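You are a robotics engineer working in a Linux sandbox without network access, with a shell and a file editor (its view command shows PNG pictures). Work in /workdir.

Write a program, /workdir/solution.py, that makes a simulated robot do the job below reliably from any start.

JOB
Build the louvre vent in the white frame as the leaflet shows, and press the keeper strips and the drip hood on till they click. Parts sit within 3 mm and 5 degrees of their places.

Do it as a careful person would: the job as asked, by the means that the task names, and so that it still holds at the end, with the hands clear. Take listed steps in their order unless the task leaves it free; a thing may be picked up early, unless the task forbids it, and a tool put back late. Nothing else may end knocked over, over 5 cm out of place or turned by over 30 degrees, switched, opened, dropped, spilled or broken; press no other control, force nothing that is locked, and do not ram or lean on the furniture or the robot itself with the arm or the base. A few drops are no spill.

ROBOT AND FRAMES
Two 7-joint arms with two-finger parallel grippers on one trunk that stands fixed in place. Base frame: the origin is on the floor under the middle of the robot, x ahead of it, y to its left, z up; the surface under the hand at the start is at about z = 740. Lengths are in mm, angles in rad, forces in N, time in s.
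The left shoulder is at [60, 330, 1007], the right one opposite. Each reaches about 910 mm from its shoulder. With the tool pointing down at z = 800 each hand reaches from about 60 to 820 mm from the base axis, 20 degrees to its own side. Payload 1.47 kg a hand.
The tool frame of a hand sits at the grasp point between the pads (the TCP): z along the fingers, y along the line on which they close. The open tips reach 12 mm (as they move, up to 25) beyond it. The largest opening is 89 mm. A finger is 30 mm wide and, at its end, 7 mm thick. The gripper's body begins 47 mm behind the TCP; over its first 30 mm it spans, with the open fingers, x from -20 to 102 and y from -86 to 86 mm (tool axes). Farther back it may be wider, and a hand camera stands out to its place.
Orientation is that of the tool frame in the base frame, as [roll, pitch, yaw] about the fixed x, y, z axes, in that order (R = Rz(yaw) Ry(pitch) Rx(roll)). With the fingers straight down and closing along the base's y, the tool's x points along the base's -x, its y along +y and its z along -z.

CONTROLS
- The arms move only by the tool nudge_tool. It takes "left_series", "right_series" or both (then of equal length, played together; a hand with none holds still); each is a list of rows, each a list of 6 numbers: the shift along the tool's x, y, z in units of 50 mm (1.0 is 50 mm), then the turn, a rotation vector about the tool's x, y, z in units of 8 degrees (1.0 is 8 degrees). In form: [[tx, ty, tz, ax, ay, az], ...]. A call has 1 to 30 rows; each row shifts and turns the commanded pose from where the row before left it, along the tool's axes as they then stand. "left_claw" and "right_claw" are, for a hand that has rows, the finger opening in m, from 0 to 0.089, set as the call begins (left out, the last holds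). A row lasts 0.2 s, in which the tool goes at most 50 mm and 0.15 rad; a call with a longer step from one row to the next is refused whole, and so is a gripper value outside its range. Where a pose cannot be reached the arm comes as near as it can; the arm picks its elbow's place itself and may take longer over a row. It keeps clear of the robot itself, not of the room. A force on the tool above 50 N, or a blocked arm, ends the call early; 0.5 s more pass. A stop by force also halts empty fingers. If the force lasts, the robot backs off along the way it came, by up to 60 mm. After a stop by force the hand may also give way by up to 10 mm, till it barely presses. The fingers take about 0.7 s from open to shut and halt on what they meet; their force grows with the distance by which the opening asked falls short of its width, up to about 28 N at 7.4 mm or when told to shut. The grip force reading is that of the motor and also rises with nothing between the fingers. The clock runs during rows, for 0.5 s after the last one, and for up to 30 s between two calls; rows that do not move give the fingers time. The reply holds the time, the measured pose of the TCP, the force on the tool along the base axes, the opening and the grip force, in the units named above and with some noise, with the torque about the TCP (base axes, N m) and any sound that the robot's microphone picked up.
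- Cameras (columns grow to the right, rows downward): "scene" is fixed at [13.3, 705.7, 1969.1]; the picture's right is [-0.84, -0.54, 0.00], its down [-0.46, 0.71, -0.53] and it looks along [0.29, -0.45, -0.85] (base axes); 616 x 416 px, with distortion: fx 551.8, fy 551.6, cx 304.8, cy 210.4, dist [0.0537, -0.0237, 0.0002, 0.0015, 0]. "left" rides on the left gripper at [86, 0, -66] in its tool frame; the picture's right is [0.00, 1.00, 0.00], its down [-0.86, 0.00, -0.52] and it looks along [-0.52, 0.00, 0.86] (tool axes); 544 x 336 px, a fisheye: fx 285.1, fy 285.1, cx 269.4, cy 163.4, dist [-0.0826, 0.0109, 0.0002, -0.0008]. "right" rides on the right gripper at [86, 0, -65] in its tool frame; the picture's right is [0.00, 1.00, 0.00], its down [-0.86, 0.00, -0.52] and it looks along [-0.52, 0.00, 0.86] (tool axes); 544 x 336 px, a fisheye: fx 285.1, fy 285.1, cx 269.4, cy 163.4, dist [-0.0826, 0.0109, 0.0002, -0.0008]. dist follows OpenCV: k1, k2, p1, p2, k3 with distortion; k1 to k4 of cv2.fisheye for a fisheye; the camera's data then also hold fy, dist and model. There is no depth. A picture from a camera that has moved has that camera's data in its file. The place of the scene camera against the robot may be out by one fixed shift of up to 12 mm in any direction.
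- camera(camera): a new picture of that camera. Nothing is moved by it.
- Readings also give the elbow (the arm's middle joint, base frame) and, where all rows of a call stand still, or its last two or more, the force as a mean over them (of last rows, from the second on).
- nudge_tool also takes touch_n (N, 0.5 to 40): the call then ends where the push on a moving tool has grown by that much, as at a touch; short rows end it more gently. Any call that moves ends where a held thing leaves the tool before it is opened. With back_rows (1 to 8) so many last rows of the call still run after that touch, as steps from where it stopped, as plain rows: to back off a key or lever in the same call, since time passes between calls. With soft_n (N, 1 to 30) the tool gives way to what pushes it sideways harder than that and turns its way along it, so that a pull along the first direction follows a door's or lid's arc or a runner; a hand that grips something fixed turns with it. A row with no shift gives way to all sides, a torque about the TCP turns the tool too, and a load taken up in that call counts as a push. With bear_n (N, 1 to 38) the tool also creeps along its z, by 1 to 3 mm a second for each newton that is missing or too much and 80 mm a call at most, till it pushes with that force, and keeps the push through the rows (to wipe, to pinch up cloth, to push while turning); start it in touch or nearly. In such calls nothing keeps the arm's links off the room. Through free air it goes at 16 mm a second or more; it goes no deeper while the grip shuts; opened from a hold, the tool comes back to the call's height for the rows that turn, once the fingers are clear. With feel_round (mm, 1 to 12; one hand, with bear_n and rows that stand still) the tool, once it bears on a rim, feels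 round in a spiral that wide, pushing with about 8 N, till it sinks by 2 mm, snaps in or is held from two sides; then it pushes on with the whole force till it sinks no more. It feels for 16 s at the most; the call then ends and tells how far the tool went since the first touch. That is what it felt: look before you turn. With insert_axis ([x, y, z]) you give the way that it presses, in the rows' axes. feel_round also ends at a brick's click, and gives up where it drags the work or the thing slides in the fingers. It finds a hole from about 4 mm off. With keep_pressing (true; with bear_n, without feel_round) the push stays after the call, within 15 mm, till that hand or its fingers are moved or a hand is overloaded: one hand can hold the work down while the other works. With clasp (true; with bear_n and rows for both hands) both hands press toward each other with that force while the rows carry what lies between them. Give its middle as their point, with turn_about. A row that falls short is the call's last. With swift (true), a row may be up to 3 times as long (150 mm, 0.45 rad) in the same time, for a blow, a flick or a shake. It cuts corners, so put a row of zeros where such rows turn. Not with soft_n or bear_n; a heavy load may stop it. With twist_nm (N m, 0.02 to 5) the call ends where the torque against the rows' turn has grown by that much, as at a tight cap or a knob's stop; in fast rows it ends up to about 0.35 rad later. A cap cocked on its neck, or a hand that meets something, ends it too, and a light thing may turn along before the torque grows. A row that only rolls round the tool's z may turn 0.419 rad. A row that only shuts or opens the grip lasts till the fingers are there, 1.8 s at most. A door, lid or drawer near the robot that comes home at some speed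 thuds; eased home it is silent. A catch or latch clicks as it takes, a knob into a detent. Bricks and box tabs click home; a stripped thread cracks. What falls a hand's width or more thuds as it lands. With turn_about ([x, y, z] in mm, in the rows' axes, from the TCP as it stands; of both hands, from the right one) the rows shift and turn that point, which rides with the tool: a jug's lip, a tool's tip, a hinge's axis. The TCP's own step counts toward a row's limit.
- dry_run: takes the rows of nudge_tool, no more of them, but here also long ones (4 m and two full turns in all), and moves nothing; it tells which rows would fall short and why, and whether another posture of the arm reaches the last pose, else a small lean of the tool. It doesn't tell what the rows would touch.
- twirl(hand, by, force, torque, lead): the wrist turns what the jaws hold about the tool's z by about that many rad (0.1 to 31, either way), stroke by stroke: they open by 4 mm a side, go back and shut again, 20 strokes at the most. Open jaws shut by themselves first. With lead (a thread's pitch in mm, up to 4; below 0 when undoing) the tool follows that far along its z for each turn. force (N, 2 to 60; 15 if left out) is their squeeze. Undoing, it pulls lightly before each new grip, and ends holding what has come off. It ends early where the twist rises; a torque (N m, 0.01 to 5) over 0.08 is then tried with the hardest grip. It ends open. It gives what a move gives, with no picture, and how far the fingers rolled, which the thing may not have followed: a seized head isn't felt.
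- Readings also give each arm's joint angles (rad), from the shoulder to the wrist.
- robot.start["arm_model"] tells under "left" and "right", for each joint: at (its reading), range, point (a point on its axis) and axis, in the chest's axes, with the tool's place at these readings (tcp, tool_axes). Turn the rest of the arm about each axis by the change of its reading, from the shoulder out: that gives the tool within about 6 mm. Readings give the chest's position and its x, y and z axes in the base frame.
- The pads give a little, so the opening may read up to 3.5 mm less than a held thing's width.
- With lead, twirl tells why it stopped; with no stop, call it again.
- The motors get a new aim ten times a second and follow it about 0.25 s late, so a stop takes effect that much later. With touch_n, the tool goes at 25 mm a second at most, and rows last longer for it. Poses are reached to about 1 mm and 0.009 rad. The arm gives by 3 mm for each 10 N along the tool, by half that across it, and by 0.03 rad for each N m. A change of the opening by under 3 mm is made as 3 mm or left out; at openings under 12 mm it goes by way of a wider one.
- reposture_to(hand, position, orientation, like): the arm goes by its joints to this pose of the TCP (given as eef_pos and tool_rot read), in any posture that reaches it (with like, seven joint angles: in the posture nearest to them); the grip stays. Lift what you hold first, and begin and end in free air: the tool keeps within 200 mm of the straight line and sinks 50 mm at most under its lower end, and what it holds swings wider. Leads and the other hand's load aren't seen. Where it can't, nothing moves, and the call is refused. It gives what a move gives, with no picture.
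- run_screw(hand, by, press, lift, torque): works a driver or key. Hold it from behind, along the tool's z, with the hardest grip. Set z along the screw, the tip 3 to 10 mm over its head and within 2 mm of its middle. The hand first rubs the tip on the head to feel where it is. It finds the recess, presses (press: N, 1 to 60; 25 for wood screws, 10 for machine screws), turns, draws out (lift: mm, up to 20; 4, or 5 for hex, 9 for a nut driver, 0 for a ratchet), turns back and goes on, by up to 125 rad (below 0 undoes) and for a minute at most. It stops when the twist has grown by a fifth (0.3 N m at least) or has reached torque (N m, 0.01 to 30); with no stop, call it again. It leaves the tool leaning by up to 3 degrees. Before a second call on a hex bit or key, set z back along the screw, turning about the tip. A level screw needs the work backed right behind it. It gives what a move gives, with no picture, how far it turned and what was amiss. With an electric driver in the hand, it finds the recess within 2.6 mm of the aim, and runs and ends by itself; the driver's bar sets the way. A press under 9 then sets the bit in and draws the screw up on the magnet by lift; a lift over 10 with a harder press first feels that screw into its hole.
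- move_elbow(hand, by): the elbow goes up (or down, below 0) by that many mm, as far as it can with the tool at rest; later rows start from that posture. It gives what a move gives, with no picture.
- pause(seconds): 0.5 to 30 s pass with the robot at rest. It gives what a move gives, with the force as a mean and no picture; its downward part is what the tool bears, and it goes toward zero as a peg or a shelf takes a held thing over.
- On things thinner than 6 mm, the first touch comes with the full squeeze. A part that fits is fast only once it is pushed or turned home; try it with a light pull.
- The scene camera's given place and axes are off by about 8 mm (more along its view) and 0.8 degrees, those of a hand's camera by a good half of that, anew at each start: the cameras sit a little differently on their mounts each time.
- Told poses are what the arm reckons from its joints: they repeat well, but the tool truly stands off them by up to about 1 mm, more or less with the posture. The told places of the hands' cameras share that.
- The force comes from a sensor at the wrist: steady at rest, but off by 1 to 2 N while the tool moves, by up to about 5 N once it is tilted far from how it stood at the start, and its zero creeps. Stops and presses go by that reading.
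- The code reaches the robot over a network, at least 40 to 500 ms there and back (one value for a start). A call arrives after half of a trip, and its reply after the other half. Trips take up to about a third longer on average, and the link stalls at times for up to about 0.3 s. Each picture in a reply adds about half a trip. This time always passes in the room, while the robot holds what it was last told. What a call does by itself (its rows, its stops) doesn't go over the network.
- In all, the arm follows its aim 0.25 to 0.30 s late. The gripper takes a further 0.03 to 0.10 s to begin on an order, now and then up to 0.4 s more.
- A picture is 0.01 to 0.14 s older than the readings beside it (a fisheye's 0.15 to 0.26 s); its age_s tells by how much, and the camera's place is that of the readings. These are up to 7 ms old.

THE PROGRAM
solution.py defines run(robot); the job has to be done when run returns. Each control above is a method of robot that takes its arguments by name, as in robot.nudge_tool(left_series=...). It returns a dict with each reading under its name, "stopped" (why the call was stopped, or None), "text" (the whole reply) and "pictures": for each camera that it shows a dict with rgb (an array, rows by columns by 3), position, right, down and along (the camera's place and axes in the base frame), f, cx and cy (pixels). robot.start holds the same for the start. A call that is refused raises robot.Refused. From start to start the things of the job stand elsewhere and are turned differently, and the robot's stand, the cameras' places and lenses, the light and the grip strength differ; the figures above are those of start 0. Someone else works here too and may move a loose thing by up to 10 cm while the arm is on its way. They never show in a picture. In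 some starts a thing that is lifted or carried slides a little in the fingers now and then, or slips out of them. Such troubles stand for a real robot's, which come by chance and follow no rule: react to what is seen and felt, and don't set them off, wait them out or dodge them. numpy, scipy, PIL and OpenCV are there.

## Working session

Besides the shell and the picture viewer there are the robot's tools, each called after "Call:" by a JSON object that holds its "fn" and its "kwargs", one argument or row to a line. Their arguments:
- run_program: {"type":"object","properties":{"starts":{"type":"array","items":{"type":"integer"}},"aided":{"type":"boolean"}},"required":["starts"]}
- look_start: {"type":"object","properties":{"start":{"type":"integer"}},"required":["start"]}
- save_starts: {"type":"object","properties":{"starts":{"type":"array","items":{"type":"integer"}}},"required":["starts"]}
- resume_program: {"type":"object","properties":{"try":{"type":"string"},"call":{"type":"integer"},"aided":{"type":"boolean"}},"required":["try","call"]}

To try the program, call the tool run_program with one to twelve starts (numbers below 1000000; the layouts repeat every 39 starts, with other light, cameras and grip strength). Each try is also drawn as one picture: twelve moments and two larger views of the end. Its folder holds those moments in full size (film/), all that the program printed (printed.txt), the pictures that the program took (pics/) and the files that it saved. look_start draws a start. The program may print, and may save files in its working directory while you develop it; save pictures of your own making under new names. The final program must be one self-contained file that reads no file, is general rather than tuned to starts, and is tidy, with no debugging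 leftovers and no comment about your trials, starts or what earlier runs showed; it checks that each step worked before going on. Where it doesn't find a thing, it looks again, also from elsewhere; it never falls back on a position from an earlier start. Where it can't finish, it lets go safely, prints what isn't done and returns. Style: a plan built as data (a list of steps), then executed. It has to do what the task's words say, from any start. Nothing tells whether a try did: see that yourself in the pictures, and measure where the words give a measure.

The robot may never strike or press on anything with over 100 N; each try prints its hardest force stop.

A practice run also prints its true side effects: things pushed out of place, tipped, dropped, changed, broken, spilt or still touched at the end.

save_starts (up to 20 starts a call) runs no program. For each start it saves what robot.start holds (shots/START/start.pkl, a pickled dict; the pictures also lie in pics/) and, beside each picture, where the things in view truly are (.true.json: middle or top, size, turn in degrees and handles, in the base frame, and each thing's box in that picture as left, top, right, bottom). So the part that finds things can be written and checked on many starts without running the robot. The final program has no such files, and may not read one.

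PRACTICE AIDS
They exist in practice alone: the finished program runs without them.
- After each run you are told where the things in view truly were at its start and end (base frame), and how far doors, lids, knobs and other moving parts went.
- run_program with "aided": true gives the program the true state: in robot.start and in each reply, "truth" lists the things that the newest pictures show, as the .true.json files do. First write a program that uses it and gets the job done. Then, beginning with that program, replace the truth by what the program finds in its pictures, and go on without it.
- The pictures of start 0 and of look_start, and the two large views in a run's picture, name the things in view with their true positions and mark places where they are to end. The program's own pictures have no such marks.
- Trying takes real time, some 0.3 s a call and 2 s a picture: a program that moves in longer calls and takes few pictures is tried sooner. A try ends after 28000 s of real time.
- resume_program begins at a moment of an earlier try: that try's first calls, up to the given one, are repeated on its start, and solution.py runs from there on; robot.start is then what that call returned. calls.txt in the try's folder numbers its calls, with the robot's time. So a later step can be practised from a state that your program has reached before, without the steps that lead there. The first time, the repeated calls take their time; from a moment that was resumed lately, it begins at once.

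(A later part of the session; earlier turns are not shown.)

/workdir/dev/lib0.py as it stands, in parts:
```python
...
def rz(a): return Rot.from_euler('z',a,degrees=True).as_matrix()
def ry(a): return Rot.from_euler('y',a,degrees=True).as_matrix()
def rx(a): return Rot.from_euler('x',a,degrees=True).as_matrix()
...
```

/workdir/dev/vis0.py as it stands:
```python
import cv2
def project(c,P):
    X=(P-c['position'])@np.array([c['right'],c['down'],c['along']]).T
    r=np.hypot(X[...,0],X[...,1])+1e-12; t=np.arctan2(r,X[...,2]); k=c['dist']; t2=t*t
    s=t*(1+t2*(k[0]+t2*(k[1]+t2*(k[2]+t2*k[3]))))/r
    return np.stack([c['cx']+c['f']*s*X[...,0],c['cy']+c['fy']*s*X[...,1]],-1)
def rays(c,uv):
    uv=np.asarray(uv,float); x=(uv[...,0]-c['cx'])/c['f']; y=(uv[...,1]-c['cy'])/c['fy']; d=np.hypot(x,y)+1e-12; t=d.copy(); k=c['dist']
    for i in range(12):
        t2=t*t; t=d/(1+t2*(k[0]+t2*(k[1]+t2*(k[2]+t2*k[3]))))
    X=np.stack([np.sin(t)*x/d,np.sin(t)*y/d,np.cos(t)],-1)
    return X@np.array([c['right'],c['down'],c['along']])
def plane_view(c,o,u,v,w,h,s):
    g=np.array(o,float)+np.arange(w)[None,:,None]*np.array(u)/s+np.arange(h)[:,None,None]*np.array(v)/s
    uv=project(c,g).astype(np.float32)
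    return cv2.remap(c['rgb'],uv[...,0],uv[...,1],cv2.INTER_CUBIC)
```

View /workdir/tmp/a.png

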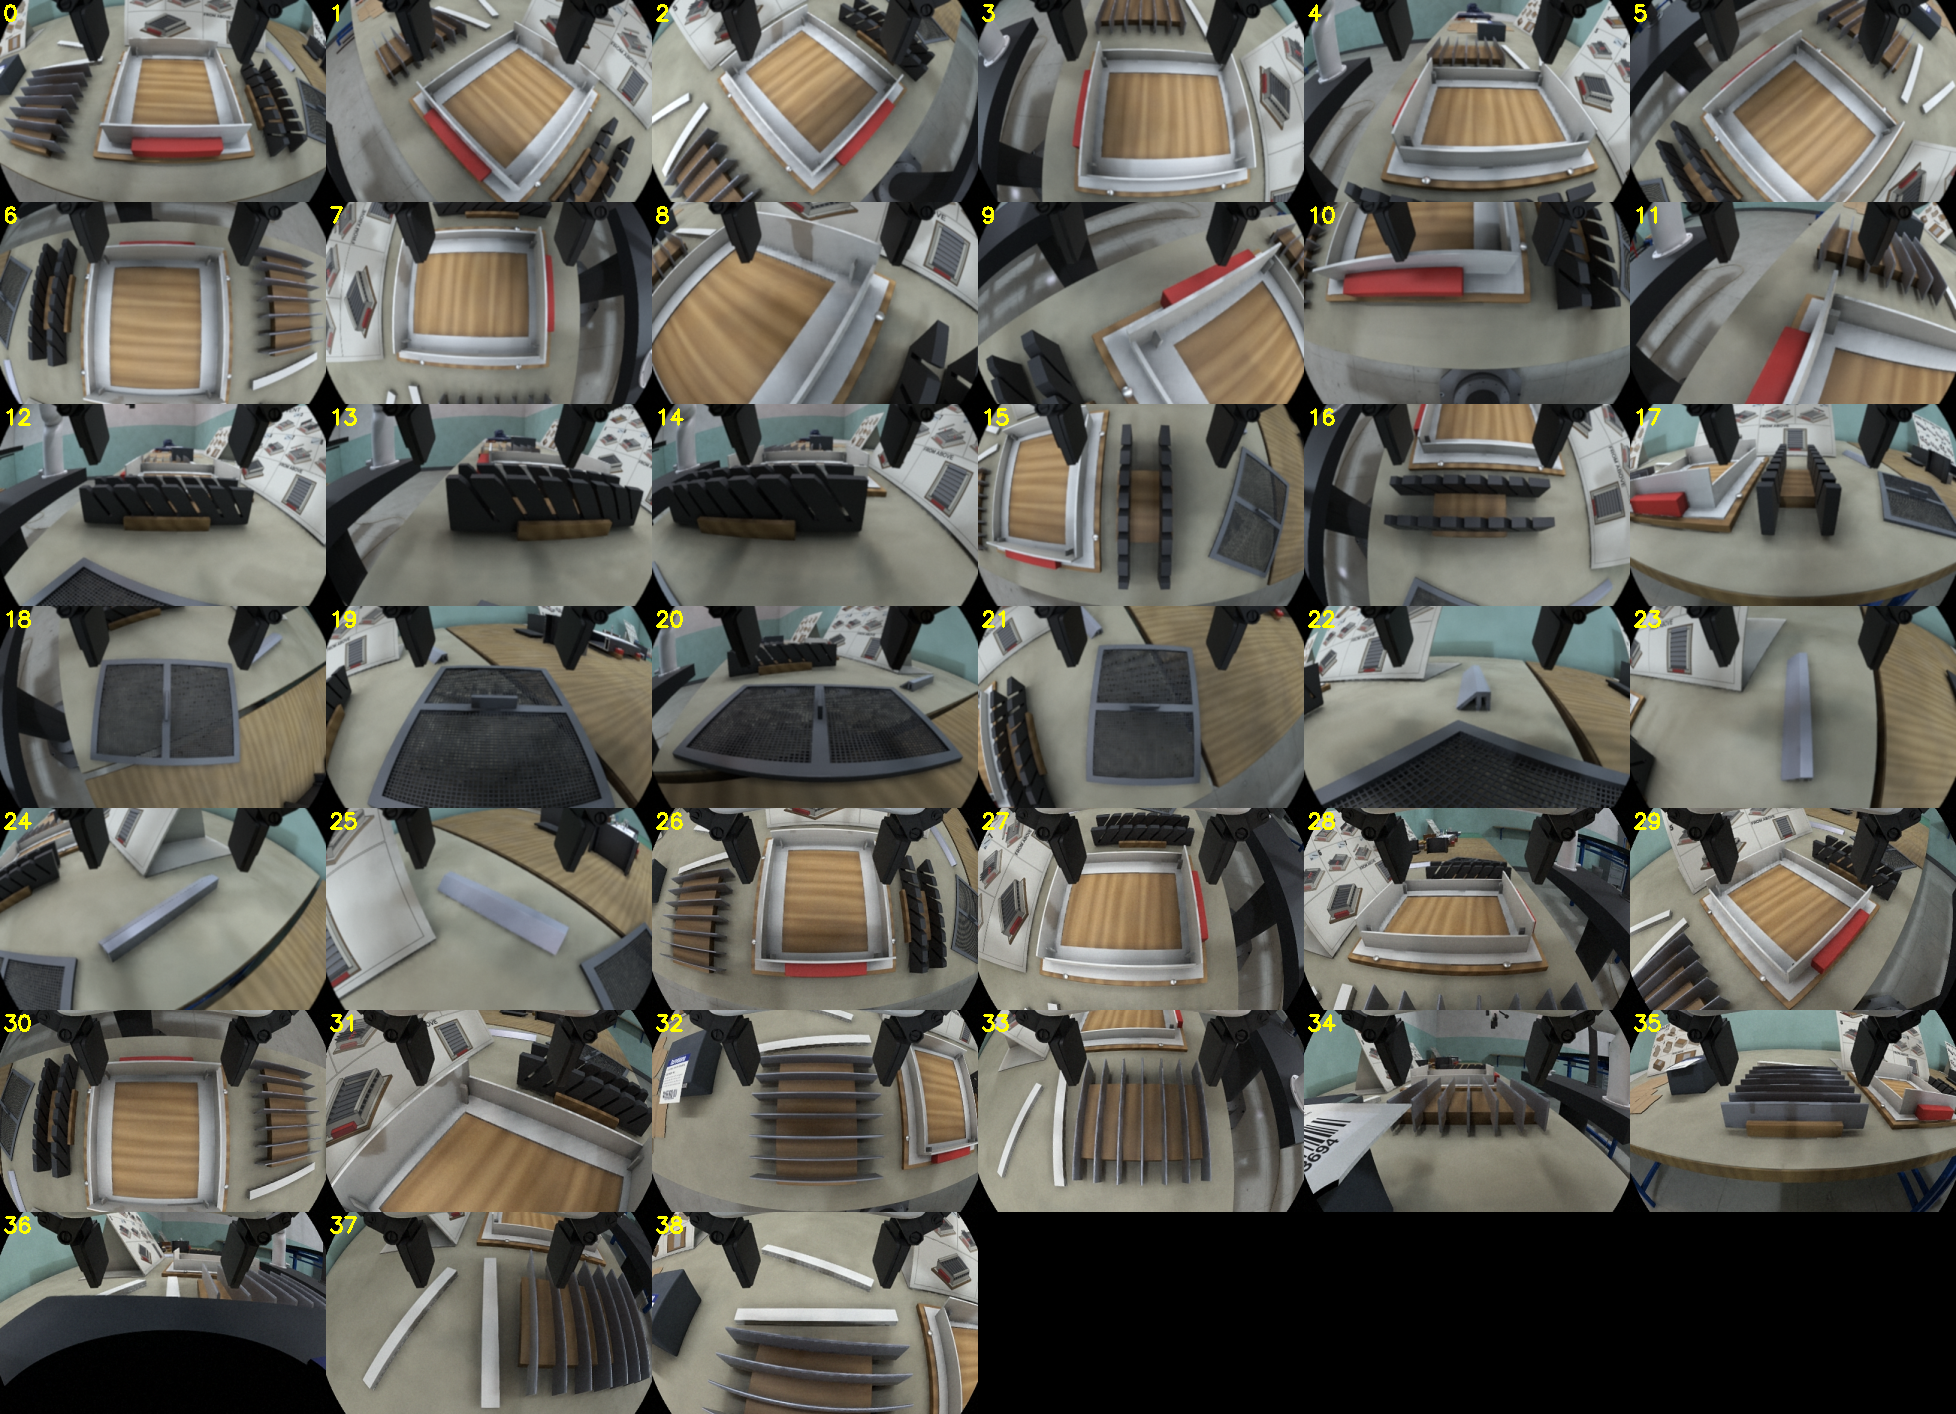

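```bash
cd /workdir; cat > tmp/k.py <<'E'
exec(open('dev/lib0.py').read()+open('dev/vis0.py').read())
V=pickle.load(open('runs/008_start1/views.pkl','rb'))
for i,v in enumerate(V):
    c=v['pic'];p,R=v['pose']
    print(i,v['h'],p,R.T@(c['position']-p),1000*R.T@c['along'],1000*R.T@c['right'],c['age_s'])
for h in ('right','left'):
    A=[];b=[]
    for v in V:
        if v['h']==h:
            p,R=v['pose'];A.append(np.c_[R,np.eye(3)]);b.append(v['pic']['position']-p)
    A=np.vstack(A);b=np.concatenate(b);x=np.linalg.lstsq(A,b,rcond=None)[0];print(h,x,np.std(A@x-b))
E
python3 tmp/k.py
```

```text
0 right [445.5 149.9 923.1] [ 87.23   0.83 -66.74] [-515.16   -1.62  857.17] [   0.37 1000.01    2.19] 0.179
1 right [498.1 118.4 918.2] [ 86.83   0.89 -66.26] [-515.8    -0.8   856.75] [ -0.48 999.99   0.7 ] 0.164
2 right [517.6 161.8 923.7] [ 87.27  -0.19 -66.46] [-516.67   -1.53  856.16] [  0.84 999.99   2.21] 0.178
3 right [529.5 122.6 911.9] [ 86.12   0.39 -66.78] [-515.74    2.12  856.72] [   0.79 1000.     -1.94] 0.166
4 right [529.8  42.3 884.1] [ 86.01   0.91 -66.32] [-516.59    0.08  856.2 ] [  -1.31 1000.     -0.9 ] 0.167
5 right [541.1 138.6 923.6] [ 85.63   0.21 -66.85] [-516.57    1.69  856.18] [   2.06 1000.     -0.75] 0.184
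6 right [517.2 149.7 914.1] [ 85.88  -0.64 -66.97] [-518.18    1.67  855.34] [   0.8  1000.     -1.47] 0.174
7 right [529.5 124.4 922.2] [ 87.11  -0.89 -66.32] [-518.37   -1.96  855.21] [  -0.81 1000.      1.87] 0.185
8 right [641.2  71.5 812.7] [ 86.75   0.52 -66.75] [-514.92    0.46  857.17] [   1.4  1000.01    0.22] 0.186
9 right [412.7  74.8 812.5] [ 85.66   0.14 -67.01] [-516.48    1.57  856.27] [   1.4  1000.03   -1.07] 0.168
10 right [467.2  66.7 806.8] [ 86.98   0.88 -66.26] [-515.89   -1.08  856.64] [  -1.23 1000.04    0.55] 0.173
11 right [432.4 228.3 823.2] [ 85.57   0.32 -66.24] [-515.79    1.42  856.66] [  0.37 999.95  -1.44] 0.173
12 right [ 530.5 -154.7  843.8] [ 85.82   0.78 -66.41] [-516.85    0.63  856.15] [   0.19 1000.     -0.67] 0.172
13 right [461.5 -96.8 822.9] [ 86.04   0.86 -66.66] [-515.17    0.88  857.14] [  -0.94 1000.     -1.64] 0.159
14 right [601.  -97.5 822.9] [ 85.82   0.77 -66.63] [-515.56    1.05  856.92] [  -0.47 1000.     -1.4 ] 0.191
15 right [561.  -51.9 893.6] [ 87.15   0.42 -66.41] [-516.89   -1.41  856.05] [  -0.68 1000.      1.37] 0.19
16 right [531.  -43.9 895.8] [ 86.32   0.91 -67.05] [-515.32    0.6   857.05] [   0.4  1000.     -0.44] 0.188
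17 right [416.9 -51.9 829.7] [ 86.73   0.45 -66.79] [-516.49    0.2   856.3 ] [   1.72 1000.01    0.86] 0.188
18 right [ 521.5 -259.9  885.2] [ 86.57   0.51 -67.02] [-515.51    1.16  856.95] [ -0.47 999.94  -1.69] 0.187
19 right [ 503.3 -258.1  810.8] [ 87.31  -0.06 -67.06] [-517.21   -0.24  855.9 ] [  1.07 999.94   1.  ] 0.173
20 right [ 509.3 -290.5  806.5] [ 85.67   1.   -66.63] [-515.54   -0.49  856.89] [  -0.76 1000.05    0.06] 0.165
21 right [ 524.6 -267.1  884.9] [ 87.36  -0.06 -66.72] [-516.06   -1.54  856.59] [  -0.72 1000.06    1.39] 0.19
22 right [ 665.6 -241.3  793. ] [ 86.99   0.63 -66.89] [-516.87   -0.61  856.09] [   1.05 1000.05    1.43] 0.169
23 right [ 738.5 -224.3  826.3] [ 87.04   0.66 -66.99] [-515.32   -1.65  856.95] [  0.47 999.95   2.17] 0.187
24 right [ 735.1 -240.   823.9] [ 86.27   0.75 -66.82] [-514.81    0.38  857.25] [   0.66 1000.01    0.05] 0.168
25 right [ 730.2 -208.   823.9] [ 87.15   0.   -67.24] [-517.31   -1.88  855.81] [   0.39 1000.02    2.32] 0.175
26 left [527.7 149.8 925. ] [ 86.18   1.23 -65.39] [-516.06   -0.46  856.59] [  -0.6  1000.      0.25] 0.157
27 left [529.9 176.8 912.7] [ 87.63  -0.41 -65.11] [-518.34    0.37  855.23] [   1.03 1000.02    0.21] 0.164
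28 left [529.7 268.  874.1] [ 88.1   -0.35 -66.04] [-518.75    0.03  854.89] [   0.51 1000.02    0.46] 0.165
29 left [479.3 201.3 908.3] [ 87.88   0.67 -65.55] [-517.03   -0.84  855.98] [  0.35 999.99   1.17] 0.174
30 left [515.9 149.6 914.4] [ 86.11  -1.4  -65.4 ] [-518.1     2.21  855.28] [   1.11 1000.03   -1.84] 0.16
31 left [623.4  76.7 830.2] [ 87.98   0.09 -65.9 ] [-516.82   -1.    856.21] [   1.72 1000.04    2.2 ] 0.177
32 left [537.4 405.3 904.4] [ 86.13   1.04 -65.5 ] [-515.12   -0.97  857.07] [   0.17 1000.      1.33] 0.16
33 left [520.4 411.6 905. ] [ 87.62  -0.1  -65.33] [-518.16    0.09  855.33] [   0.45 1000.01    0.21] 0.164
34 left [520.6 550.4 825.3] [ 88.14  -0.11 -66.45] [-518.84   -0.69  854.86] [   0.74 1000.01    1.18] 0.166
35 left [364.3 405.3 848.6] [ 87.22   1.35 -65.34] [-516.41    0.69  856.23] [   1.75 1000.03    0.29] 0.172
36 left [653.8 524.9 812.6] [ 88.19  -0.13 -66.14] [-517.98    0.18  855.41] [   0.94 1000.08    0.4 ] 0.169
37 left [658.1 423.4 852.9] [ 87.8    0.09 -65.4 ] [-518.66   -2.24  855.  ] [  -0.26 1000.01    2.4 ] 0.183
38 left [634.6 406.5 850.1] [ 86.51   1.09 -65.44] [-514.71   -0.29  857.39] [   1.24 1000.01    1.03] 0.183
right [ 86.46  -0.01 -66.4   -0.72   0.48   0.34] 0.18266120984304782
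left [ 86.53  -0.15 -66.48  -0.09   1.28  -1.1 ] 0.12179060330607917
```

```bash
cd /workdir; cat > dev/pv.py <<'E'
def grid(img,o1,o2,s,step,d1=1,d2=1,gam=1.0):
    img=(255*(img/255.)**gam).astype(np.uint8).copy(); h,w=img.shape[:2]
    for k in range(-2000,2000,step):
        x=int(round((k-o1)*s*d1)); y=int(round((k-o2)*s*d2))
        if 0<=x<w: cv2.line(img,(x,0),(x,8),(255,255,0),1); cv2.putText(img,str(k),(x-10,20),0,0.35,(255,255,0),1)
        if 0<=y<h: cv2.line(img,(0,y),(8,y),(255,255,0),1); cv2.putText(img,str(k),(10,y+4),0,0.35,(255,255,0),1)
    for k in range(-2000,2000,step):
        for m in range(-2000,2000,step):
            x=int(round((k-o1)*s*d1)); y=int(round((m-o2)*s*d2))
            if 0<=x<w and 0<=y<h: img[y,x]=(255,0,255)
    return img
def save(name,img): cv2.imwrite(name,np.ascontiguousarray(img[...,::-1]))
def stack(rows):
    rows=[[r] if not isinstance(r,list) else r for r in rows]
    out=[]
    for r in rows:
        H=max(m.shape[0] for m in r); out.append(np.hstack([np.pad(m,((0,H-m.shape[0]),(0,2),(0,0))) for m in r]))
    W=max(m.shape[1] for m in out)
    return np.vstack([np.pad(m,((0,2),(0,W-m.shape[1]),(0,0))) for m in out])
E
cat > tmp/k.py <<'E'
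exec(open('dev/lib0.py').read()+open('dev/vis0.py').read()+open('dev/pv.py').read())
V=pickle.load(open('runs/008_start1/views.pkl','rb'))
s=7
a=[grid(plane_view(V[i]['pic'],[410,-84,800],[1,0,0],[0,0,-1],240*s,65*s,s),410,800,s,10,1,-1,0.5) for i in (13,14)]
b=grid(plane_view(V[4]['pic'],[410,54,810],[1,0,0],[0,0,-1],240*s,75*s,s),410,810,s,10,1,-1)
save('tmp/a.png',stack(a+[b]))
E
python3 tmp/k.py
```

```text
(no output)
```

View /workdir/tmp/a.png

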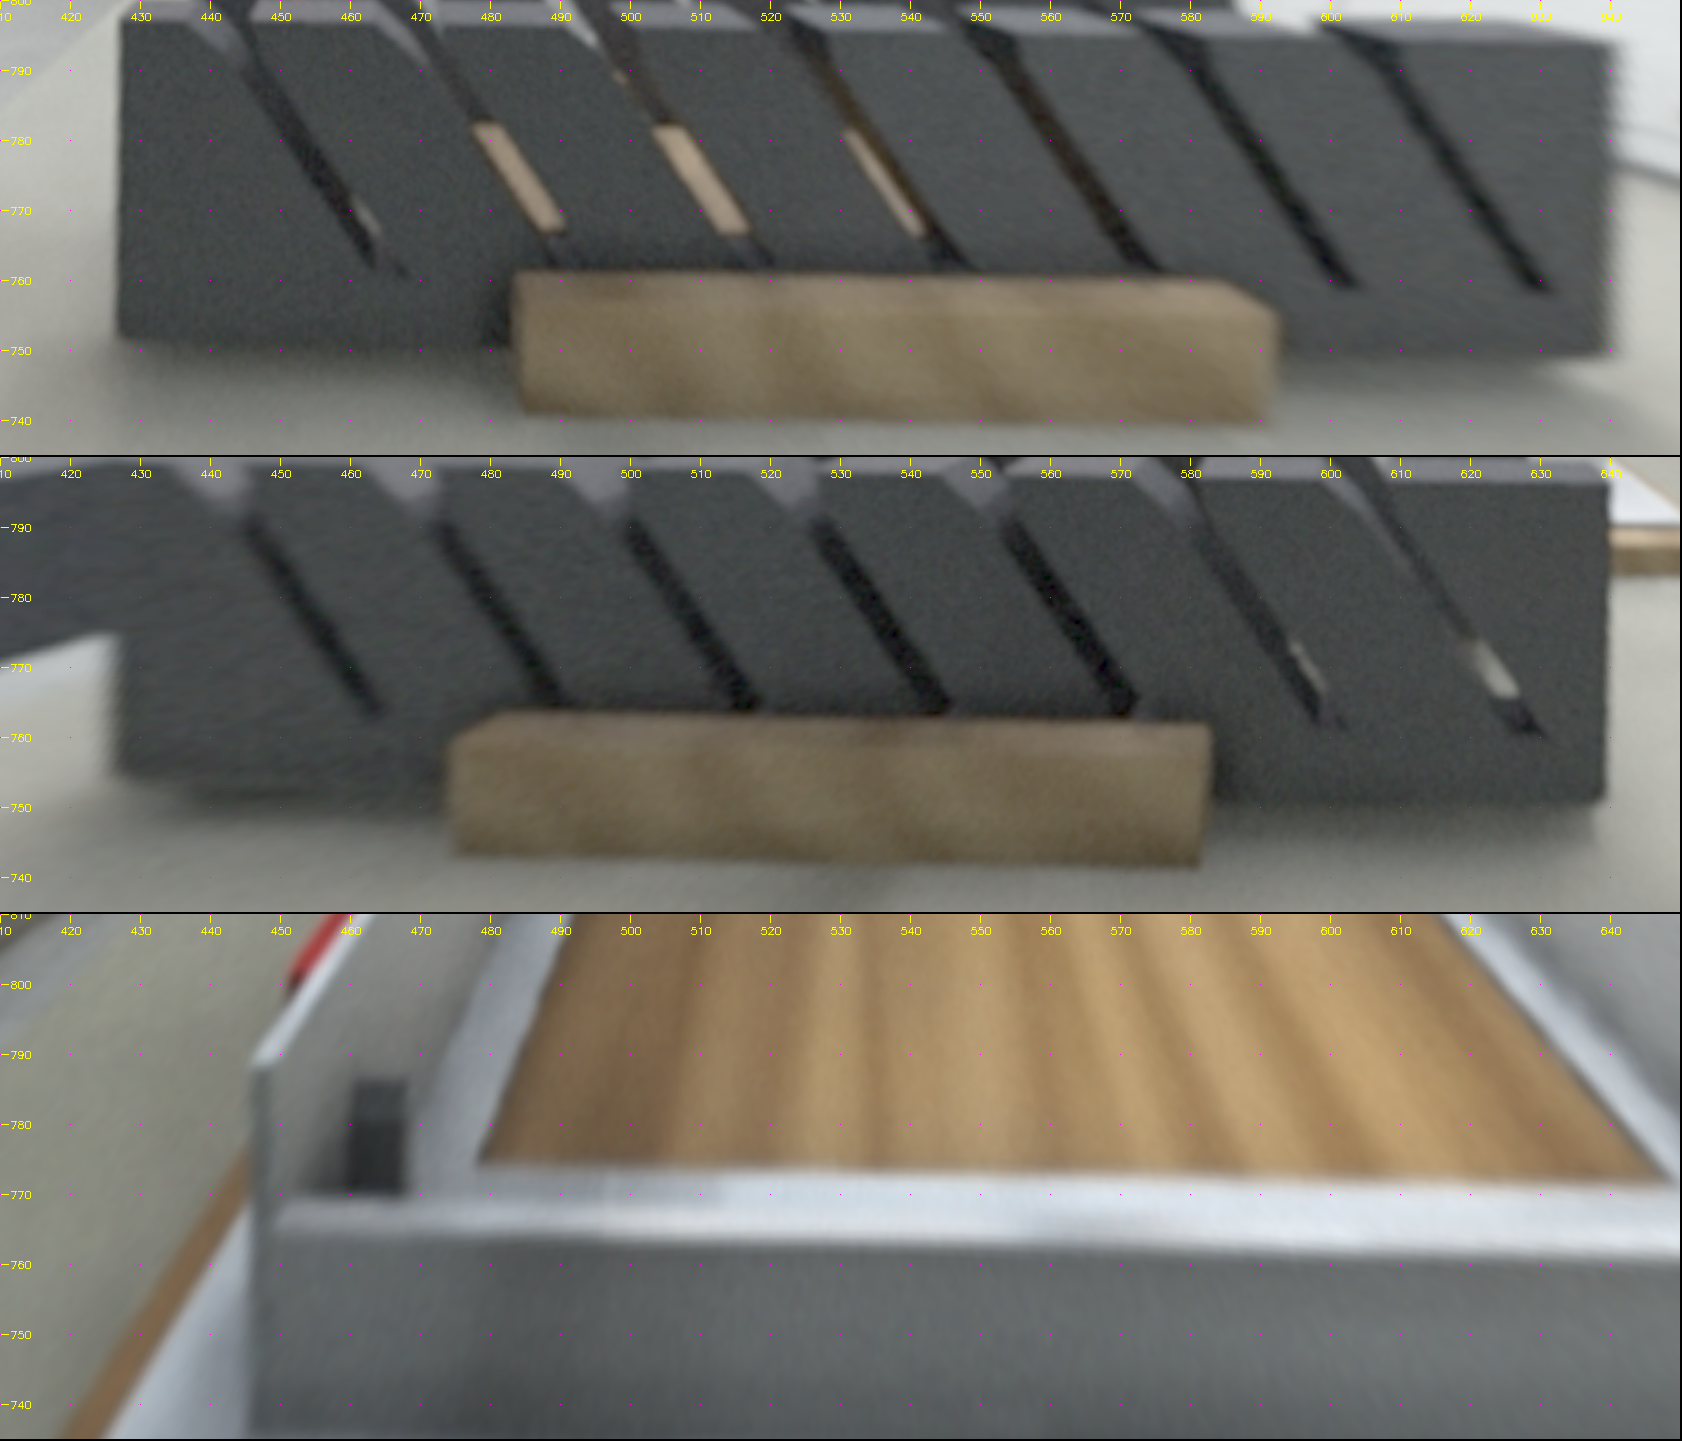

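```bash
cd /workdir; cat > tmp/k.py <<'E'
exec(open('dev/lib0.py').read()+open('dev/vis0.py').read()+open('dev/pv.py').read())
V=pickle.load(open('runs/008_start1/views.pkl','rb'))
s=2.8
a=[grid(plane_view(V[i]['pic'],[380,300,z],[1,0,0],[0,-1,0],int(320*s),int(300*s),s),380,300,s,20,1,-1) for i,z in ((7,752),(6,752))]
save('tmp/a.png',stack([a]))
E
python3 tmp/k.py
```

```text
(no output)
```

View /workdir/tmp/a.png

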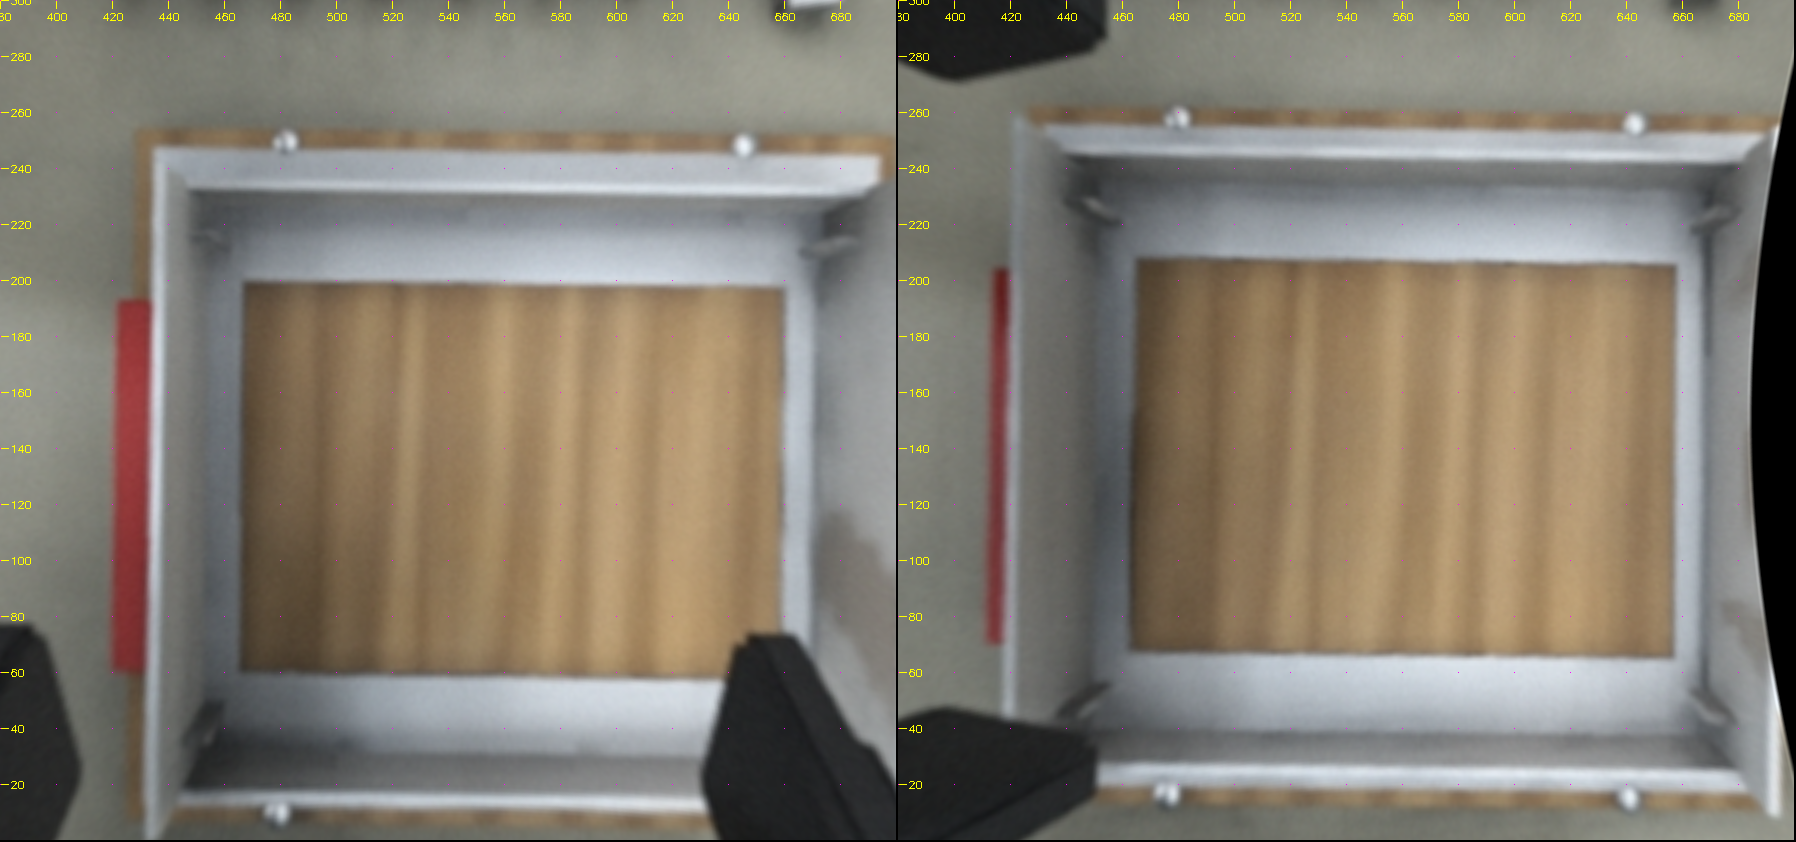

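```bash
cd /workdir; cat > dev/fit0.py <<'E'
from scipy.optimize import least_squares
from scipy import ndimage
def prism(poly,axis,a,b):
    """convex polygon in the two other axes (in order), extruded along axis"""
    poly=np.array(poly,float); o=[i for i in range(3) if i!=axis]; n=len(poly)
    V=np.zeros((2,n,3)); V[:,:,o]=poly; V[0,:,axis]=a; V[1,:,axis]=b
    E=np.concatenate([np.stack([V[k],np.roll(V[k],-1,0)],1) for k in (0,1)]+[np.stack([V[0],V[1]],1)])
    ax=np.eye(3)[axis]; c=V.reshape(-1,3).mean(0)
    N=np.vstack([np.cross(np.roll(V[0],-1,0)-V[0],ax),ax,ax]); N/=np.linalg.norm(N,axis=1)[:,None]
    P=np.vstack([V[0],V[0,0],V[1,0]]); N*=np.sign(((P-c)*N).sum(1))[:,None]
    return E,N,(N*P).sum(1)
def box(x0,x1,y0,y1,z0,z1): return prism([(x0,y0),(x1,y0),(x1,y1),(x0,y1)],2,z0,z1)
def inside(solids,P):
    r=np.zeros(P.shape[:-1],bool)
    for _,N,d in solids: r|=(P@N.T<=d+1e-6).all(-1)
    return r
def sample_ids(solids,step):
    E=np.concatenate([s[0] for s in solids]); ids=[];ts=[]
    for i,(a,b) in enumerate(E):
        L=np.linalg.norm(b-a)
        if L<5: continue
        n=max(1,int((L-4)/step)); t=(2+(np.arange(n)+.5)/n*(L-4))/L
        ids+= [i]*n; ts+=list(t)
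    ids=np.array(ids);ts=np.array(ts)
    P,T=samples(solids,ids,ts)
    u=np.cross(T,[0.3,0.5,0.81]);u/=np.linalg.norm(u,axis=1)[:,None];v=np.cross(T,u);a=np.arange(36)*np.pi/18+0.01
    f=inside(solids,P[:,None]+0.1*(u[:,None]*np.cos(a)[None,:,None]+v[:,None]*np.sin(a)[None,:,None])).mean(1)
    ok=(f>0.02)&(f<0.98)&(abs(f-.5)>0.04)
    ids,ts,P=ids[ok],ts[ok],P[ok]
    _,k=np.unique(np.round(P,1),axis=0,return_index=True)
    return ids[k],ts[k]
def samples(solids,ids,ts):
    E=np.concatenate([s[0] for s in solids])[ids]; D=E[:,1]-E[:,0]
    return E[:,0]+D*ts[:,None],D/np.linalg.norm(D,axis=1)[:,None]
def hidden(solids,P,C):
    D=C-P; L=np.linalg.norm(D,axis=1); D=D/L[:,None]; r=np.zeros(len(P),bool)
    for _,N,d in solids:
        den=D@N.T; num=d-0.03-P@N.T; den=np.where(abs(den)<1e-9,1e-9,den); t=num/den
        t0=np.where(den<0,t,-1e9).max(1); t1=np.where(den>0,t,1e9).min(1)
        r|=(np.maximum(t0,0.0)<np.minimum(t1,L))
    return r
def cam_of(v,m,mode='cam'):
    c=dict(v['pic'])
    if mode=='cam':
        A=np.array([c['right'],c['down'],c['along']]).T; p=np.array(c['position'])
    else:
        p,R=v['pose']; A=R@np.array([[0,1,0],[-0.8566,0,-0.5159],[-0.5159,0,0.8566]]).T; p=p+R@np.array([86.5,0,-66.4])
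    c['position']=p+A@m[:3]; A=A@Rot.from_rotvec(m[3:6]/200).as_matrix()
    c['right'],c['down'],c['along']=A.T
    if len(m)>6: c['f']=c['f']*(1+m[6]/200); c['fy']=c['fy']*(1+m[6]/200)
    if len(m)>7: c['cx']=c['cx']+m[7]; c['cy']=c['cy']+m[8]
    return c
def finger_mask(img):
    m=np.zeros(img.shape[:2],np.uint8)
    for poly in ([(146,218),(172,218),(186,262),(176,336),(60,336),(75,300),(115,270)],[(368,216),(396,216),(425,270),(470,300),(490,336),(368,336),(354,262)]):
        cv2.fillPoly(m,[np.array(poly)],1)
    m=cv2.dilate(m,np.ones((25,25),np.uint8))
    yy,xx=np.mgrid[:336,:544]; m[np.hypot(xx-269.4,yy-163.4)>268]=1
    m[:4]=1;m[-4:]=1;m[:,:4]=1;m[:,-4:]=1
    return m>0
def profiles(img,uv,n,r):
    s=np.arange(-r-1,r+1.01,0.5); t=np.stack([-n[:,1],n[:,0]],1); acc=0
    for k in (-1.5,-.5,.5,1.5):
        g=(uv[:,None]+n[:,None]*s[None,:,None]+t[:,None]*k).astype(np.float32)
        acc=acc+cv2.remap(img,g[...,0],g[...,1],cv2.INTER_CUBIC)/4
    g=np.linalg.norm(acc[:,4:]-acc[:,:-4]+acc[:,3:-1]-acc[:,1:-3],axis=2)/(3*1.732)
    return s[2:-2],g
def peaks(s,g,c,sig,gmin=2.0):
    pk=np.zeros_like(g,bool); pk[:,1:-1]=(g[:,1:-1]>=g[:,:-2])&(g[:,1:-1]>g[:,2:])&(g[:,1:-1]>gmin)
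    w=np.where(pk,np.sqrt(g)*np.exp(-.5*((s[None]-c[:,None])/sig)**2),0)
    k=np.clip(w.argmax(1),1,len(s)-2); i=np.arange(len(g)); a,b,d=g[i,k-1],g[i,k],g[i,k+1]
    off=s[k]+0.5*np.clip(0.5*(a-d)/np.minimum(a-2*b+d,-1e-6),-1,1)
    return off,b,(w.max(1)>0)&(abs(off-c)<2.5*sig)
def posem(x):
    R=rz(x[3]) if len(x)<5 else rz(x[3])@ry(x[4])@rx(x[5])
    return R,np.array(x[:3])
def observe(c,solids,P,T,R,t,r,occ=()):
    C=R.T@(c['position']-t); Pw=P@R.T+t
    uv=project(c,Pw); d=project(c,Pw+T@R.T*0.5)-uv; L=np.linalg.norm(d,axis=1); n=np.stack([-d[:,1],d[:,0]],1)/(L[:,None]+1e-9)
    m=finger_mask(c['rgb']); ij=np.round(uv).astype(int); ok=(ij[:,0]>=0)&(ij[:,0]<544)&(ij[:,1]>=0)&(ij[:,1]<336)&(L>0.1)
    ok[ok]=~m[ij[ok,1],ij[ok,0]]
    ok[ok]=~hidden(solids,P[ok],C)
    if len(occ): ok[ok]=~hidden(occ,Pw[ok],c['position'])
    k=np.where(ok)[0]
    if not len(k): return k,uv[k],n[k],None,None
    s,g=profiles(c['rgb'].astype(np.float32),uv[k],n[k],r)
    return k,uv[k],n[k],s,g
def overlay(c,solids,R,t,sc=3,step=3,crop=None,gam=1):
    ids,ts=sample_ids(solids,step); P,T=samples(solids,ids,ts)
    k,uv,n,s,g=observe(c,solids,P,T,R,t,2)
    img=cv2.resize((255*(c['rgb']/255.)**gam).astype(np.uint8),None,fx=sc,fy=sc,interpolation=cv2.INTER_CUBIC)
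    for p in uv: cv2.circle(img,tuple(np.round(((p+.5)*sc-.5)*8).astype(int)),6,(255,0,255),-1,cv2.LINE_AA,3)
    if crop is None: crop=(max(0,uv[:,0].min()-10),max(0,uv[:,1].min()-10),uv[:,0].max()+10,uv[:,1].max()+10)
    x0,y0,x1,y1=[int(v*sc) for v in crop]
    return img[y0:y1,x0:x1]
def bundle(V,model,dims,free,pose,pfree,mounts,mfree,sigs,mode='cam',step=5,occ=(),verbose=True):
    dims=dict(dims); pose=np.array(pose,float); mounts={h:np.array(m,float) for h,m in mounts.items()}; hs=sorted({v['h'] for v in V})
    def unpack(x):
        d=dict(dims); d.update(zip(free,x)); p=pose.copy(); k=len(free); p[pfree]=x[k:k+len(pfree)]; k+=len(pfree); ms={}
        for h in mounts:
            ms[h]=mounts[h].copy()
            if h in hs: ms[h][mfree]=x[k:k+len(mfree)]; k+=len(mfree)
        return d,p,ms
    for sig in sigs:
        so=model(dims); ids,ts=sample_ids(so,step); P,T=samples(so,ids,ts); R,t=posem(pose); obs=[]
        for v in V:
            c=cam_of(v,mounts[v['h']],mode); k,uv,n,s,g=observe(c,so,P,T,R,t,int(2.5*sig+2),occ)
            if not len(k): continue
            off,b,ok=peaks(s,g,np.zeros(len(k)),sig)
            obs.append((v,k[ok],(uv+n*off[:,None])[ok],n[ok],np.minimum(1,b[ok]/10)))
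        x0=np.concatenate([[dims[k] for k in free],pose[pfree]]+[mounts[h][mfree] for h in mounts if h in hs])
        def res(x):
            d,p,ms=unpack(x); P,_=samples(model(d),ids,ts); R,t=posem(p); P=P@R.T+t
            return np.concatenate([((project(cam_of(v,ms[v['h']],mode),P[k])-q)*n).sum(1)*w for v,k,q,n,w in obs]+[(x-x0)*0.02])
        r=least_squares(res,x0,loss='cauchy',f_scale=max(0.3,sig/3),max_nfev=12,x_scale=1.0,diff_step=None)
        dims,pose,mounts=unpack(r.x); e=res(r.x)
    if verbose:
        print('n',len(e),'med',np.median(abs(e)).round(3),'pose',pose,{h:mounts[h] for h in hs}); print({k:round(float(dims[k]),2) for k in free})
        k0=0; out=[]
        for v,k,q,n,w in obs: out.append(np.median(abs(e[k0:k0+len(k)])) if len(k) else 0); k0+=len(k)
        print(np.array(out))
    return dims,pose,mounts
def frame_model(d):
    g=type('D',(),d); S=[box(-g.bx,g.bx,-g.by,g.by,0,g.bz),box(-g.rx,-g.ox,-g.ry,g.ry,g.fz,g.rz)]
    for s in (1,-1):
        S+=[box(s*g.wx,s*g.fx,-g.fy,g.fy,g.bz,g.fz),box(-g.wx,g.wx,s*g.wy,s*g.fy,g.bz,g.fz),
            box(s*g.ix,s*g.ox,-g.oy,g.oy,g.fz,g.h1 if s<0 else g.h3),box(-g.ix,g.ix,s*g.iy,s*g.oy,g.fz,g.h2)]
    return S
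E
cat > dev/all0.py <<'E'
for f in ('lib0','kin0','vis0','pv','fit0'): exec(open(f'/workdir/dev/{f}.py').read())
E
cat > tmp/k.py <<'E'
exec(open('dev/all0.py').read())
V=pickle.load(open('runs/008_start1/views.pkl','rb'))
D=dict(bx=135,by=124,bz=8,fz=10,fx=129,fy=118,wx=97,wy=70,ix=107.5,ox=110.5,iy=96,oy=99,h1=57,h3=57,h2=36,rx=128,ry=60,rz=32)
M={'left':np.zeros(6),'right':np.zeros(6)}
R,t=posem([561,135,740,0])
save('tmp/a.png',stack([[overlay(cam_of(V[i],M[V[i]['h']]),frame_model(D),R,t,2) for i in r] for r in ((0,4),(28,29))]))
E
python3 tmp/k.py
```

```text
(no output)
```

View /workdir/tmp/a.png

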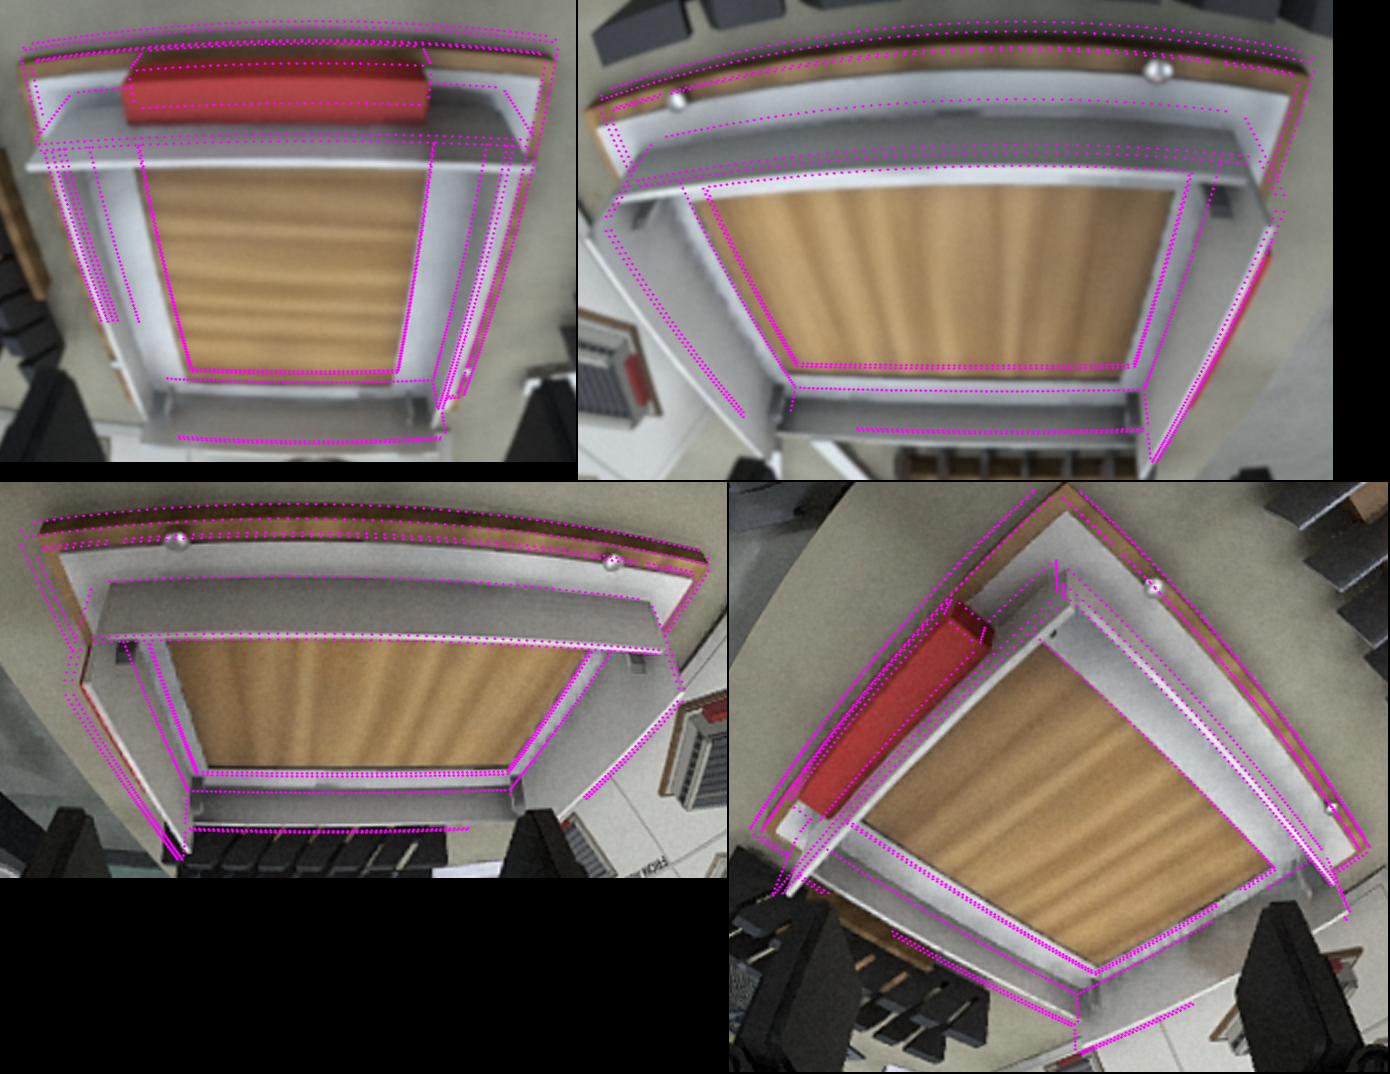

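```bash
cd /workdir; cat > tmp/k.py <<'E'
exec(open('dev/all0.py').read())
V=pickle.load(open('runs/008_start1/views.pkl','rb'))
D=dict(bx=135,by=124,bz=8,fz=10,fx=127,fy=116,wx=97,wy=70,ix=107.5,ox=110.5,iy=96,oy=99,h1=57,h3=57,h2=36,rx=128,ry=60,rz=32)
M={'left':np.zeros(9),'right':np.zeros(9)}
# window contour init
pts={}
for i in (1,2,3,5,6,7,26,27,29,30):
    img=V[i]['pic']['rgb'].astype(float); m=((img[...,0]-img[...,2])/(img.sum(2)+1)>0.1).astype(np.uint8)
    n,lab,st,ce=cv2.connectedComponentsWithStats(m); k=1+st[1:,4].argmax()
    c=max(cv2.findContours((lab==k).astype(np.uint8),cv2.RETR_EXTERNAL,cv2.CHAIN_APPROX_NONE)[0],key=len)[::4,0]
    pts[i]=c[~finger_mask(img)[c[:,1],c[:,0]]]
def res(x):
    out=[]
    for i,uv in pts.items():
        c=cam_of(V[i],x[:6] if V[i]['h']=='left' else x[6:12]); r=rays(c,uv); P=c['position']+r*((x[14]-c['position'][2])/r[:,2])[:,None]
        P=(P-[x[12],x[13],0])@rz(x[15]); out.append(np.maximum(abs(P[:,0])-x[16],abs(P[:,1])-x[17]))
    return np.concatenate(out+[x[:12]*.1])
r=least_squares(res,np.r_[np.zeros(12),561,135,750,0,97,70],loss='soft_l1'); x=r.x; print(x)
M['left'][:6]=x[:6];M['right'][:6]=x[6:12]
W=[V[i] for i in list(range(12))+list(range(26,32))]
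pose=[x[12],x[13],740,x[15]]
D,pose,M=bundle(W,frame_model,D,list(D),pose,[0,1,3],M,[],[3,2])
D,pose,M=bundle(W,frame_model,D,list(D),pose,[0,1,3],M,list(range(6)),[2,1.5,1,1])
pickle.dump((D,pose,M),open('tmp/f1.pkl','wb'))
R,t=posem(pose)
save('tmp/a.png',stack([[overlay(cam_of(V[i],M[V[i]['h']]),frame_model(D),R,t,2) for i in r] for r in ((0,4),(28,29))]))
E
time python3 tmp/k.py
```

```text
[ -1.1    2.12  34.66  -0.72   1.05  -2.56   2.56  -5.12  42.81  -0.16  -0.27  -6.16 559.92 137.9  750.91   0.85  79.25  57.33]
n 9213 med 0.55 pose [559.64 137.73 740.     0.79] {'left': array([-1.1 ,  2.12, 34.66, -0.72,  1.05, -2.56,  0.  ,  0.  ,  0.  ]), 'right': array([ 2.56, -5.12, 42.81, -0.16, -0.27, -6.16,  0.  ,  0.  ,  0.  ])}
{'bx': 134.48, 'by': 125.14, 'bz': 7.0, 'fz': 10.11, 'fx': 124.93, 'fy': 116.78, 'wx': 96.33, 'wy': 70.47, 'ix': 107.86, 'ox': 110.4, 'iy': 98.14, 'oy': 97.92, 'h1': 56.78, 'h3': 56.71, 'h2': 34.8, 'rx': 128.13, 'ry': 61.86, 'rz': 27.81}
[0.62 0.71 0.54 0.66 0.68 0.54 0.45 0.57 0.68 0.57 0.54 0.98 0.54 0.42 0.55 0.52 0.46 0.67]
n 7727 med 0.346 pose [558.82 138.   740.     0.72] {'left': array([-4.  ,  0.87, 33.15, -1.47,  3.  , -1.76,  0.  ,  0.  ,  0.  ]), 'right': array([ 4.4 , -3.8 , 43.59,  1.77, -1.79, -6.1 ,  0.  ,  0.  ,  0.  ])}
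{'bx': 133.52, 'by': 125.8, 'bz': 7.05, 'fz': 10.08, 'fx': 123.63, 'fy': 117.43, 'wx': 95.97, 'wy': 70.73, 'ix': 108.19, 'ox': 110.92, 'iy': 98.73, 'oy': 98.54, 'h1': 57.05, 'h3': 56.42, 'h2': 33.46, 'rx': 127.31, 'ry': 61.59, 'rz': 29.85}
[0.41 0.42 0.35 0.33 0.46 0.38 0.32 0.38 0.26 0.26 0.41 0.54 0.27 0.32 0.32 0.37 0.33 0.28]
real	0m9.404s
user	0m15.663s
sys	0m0.198s
```

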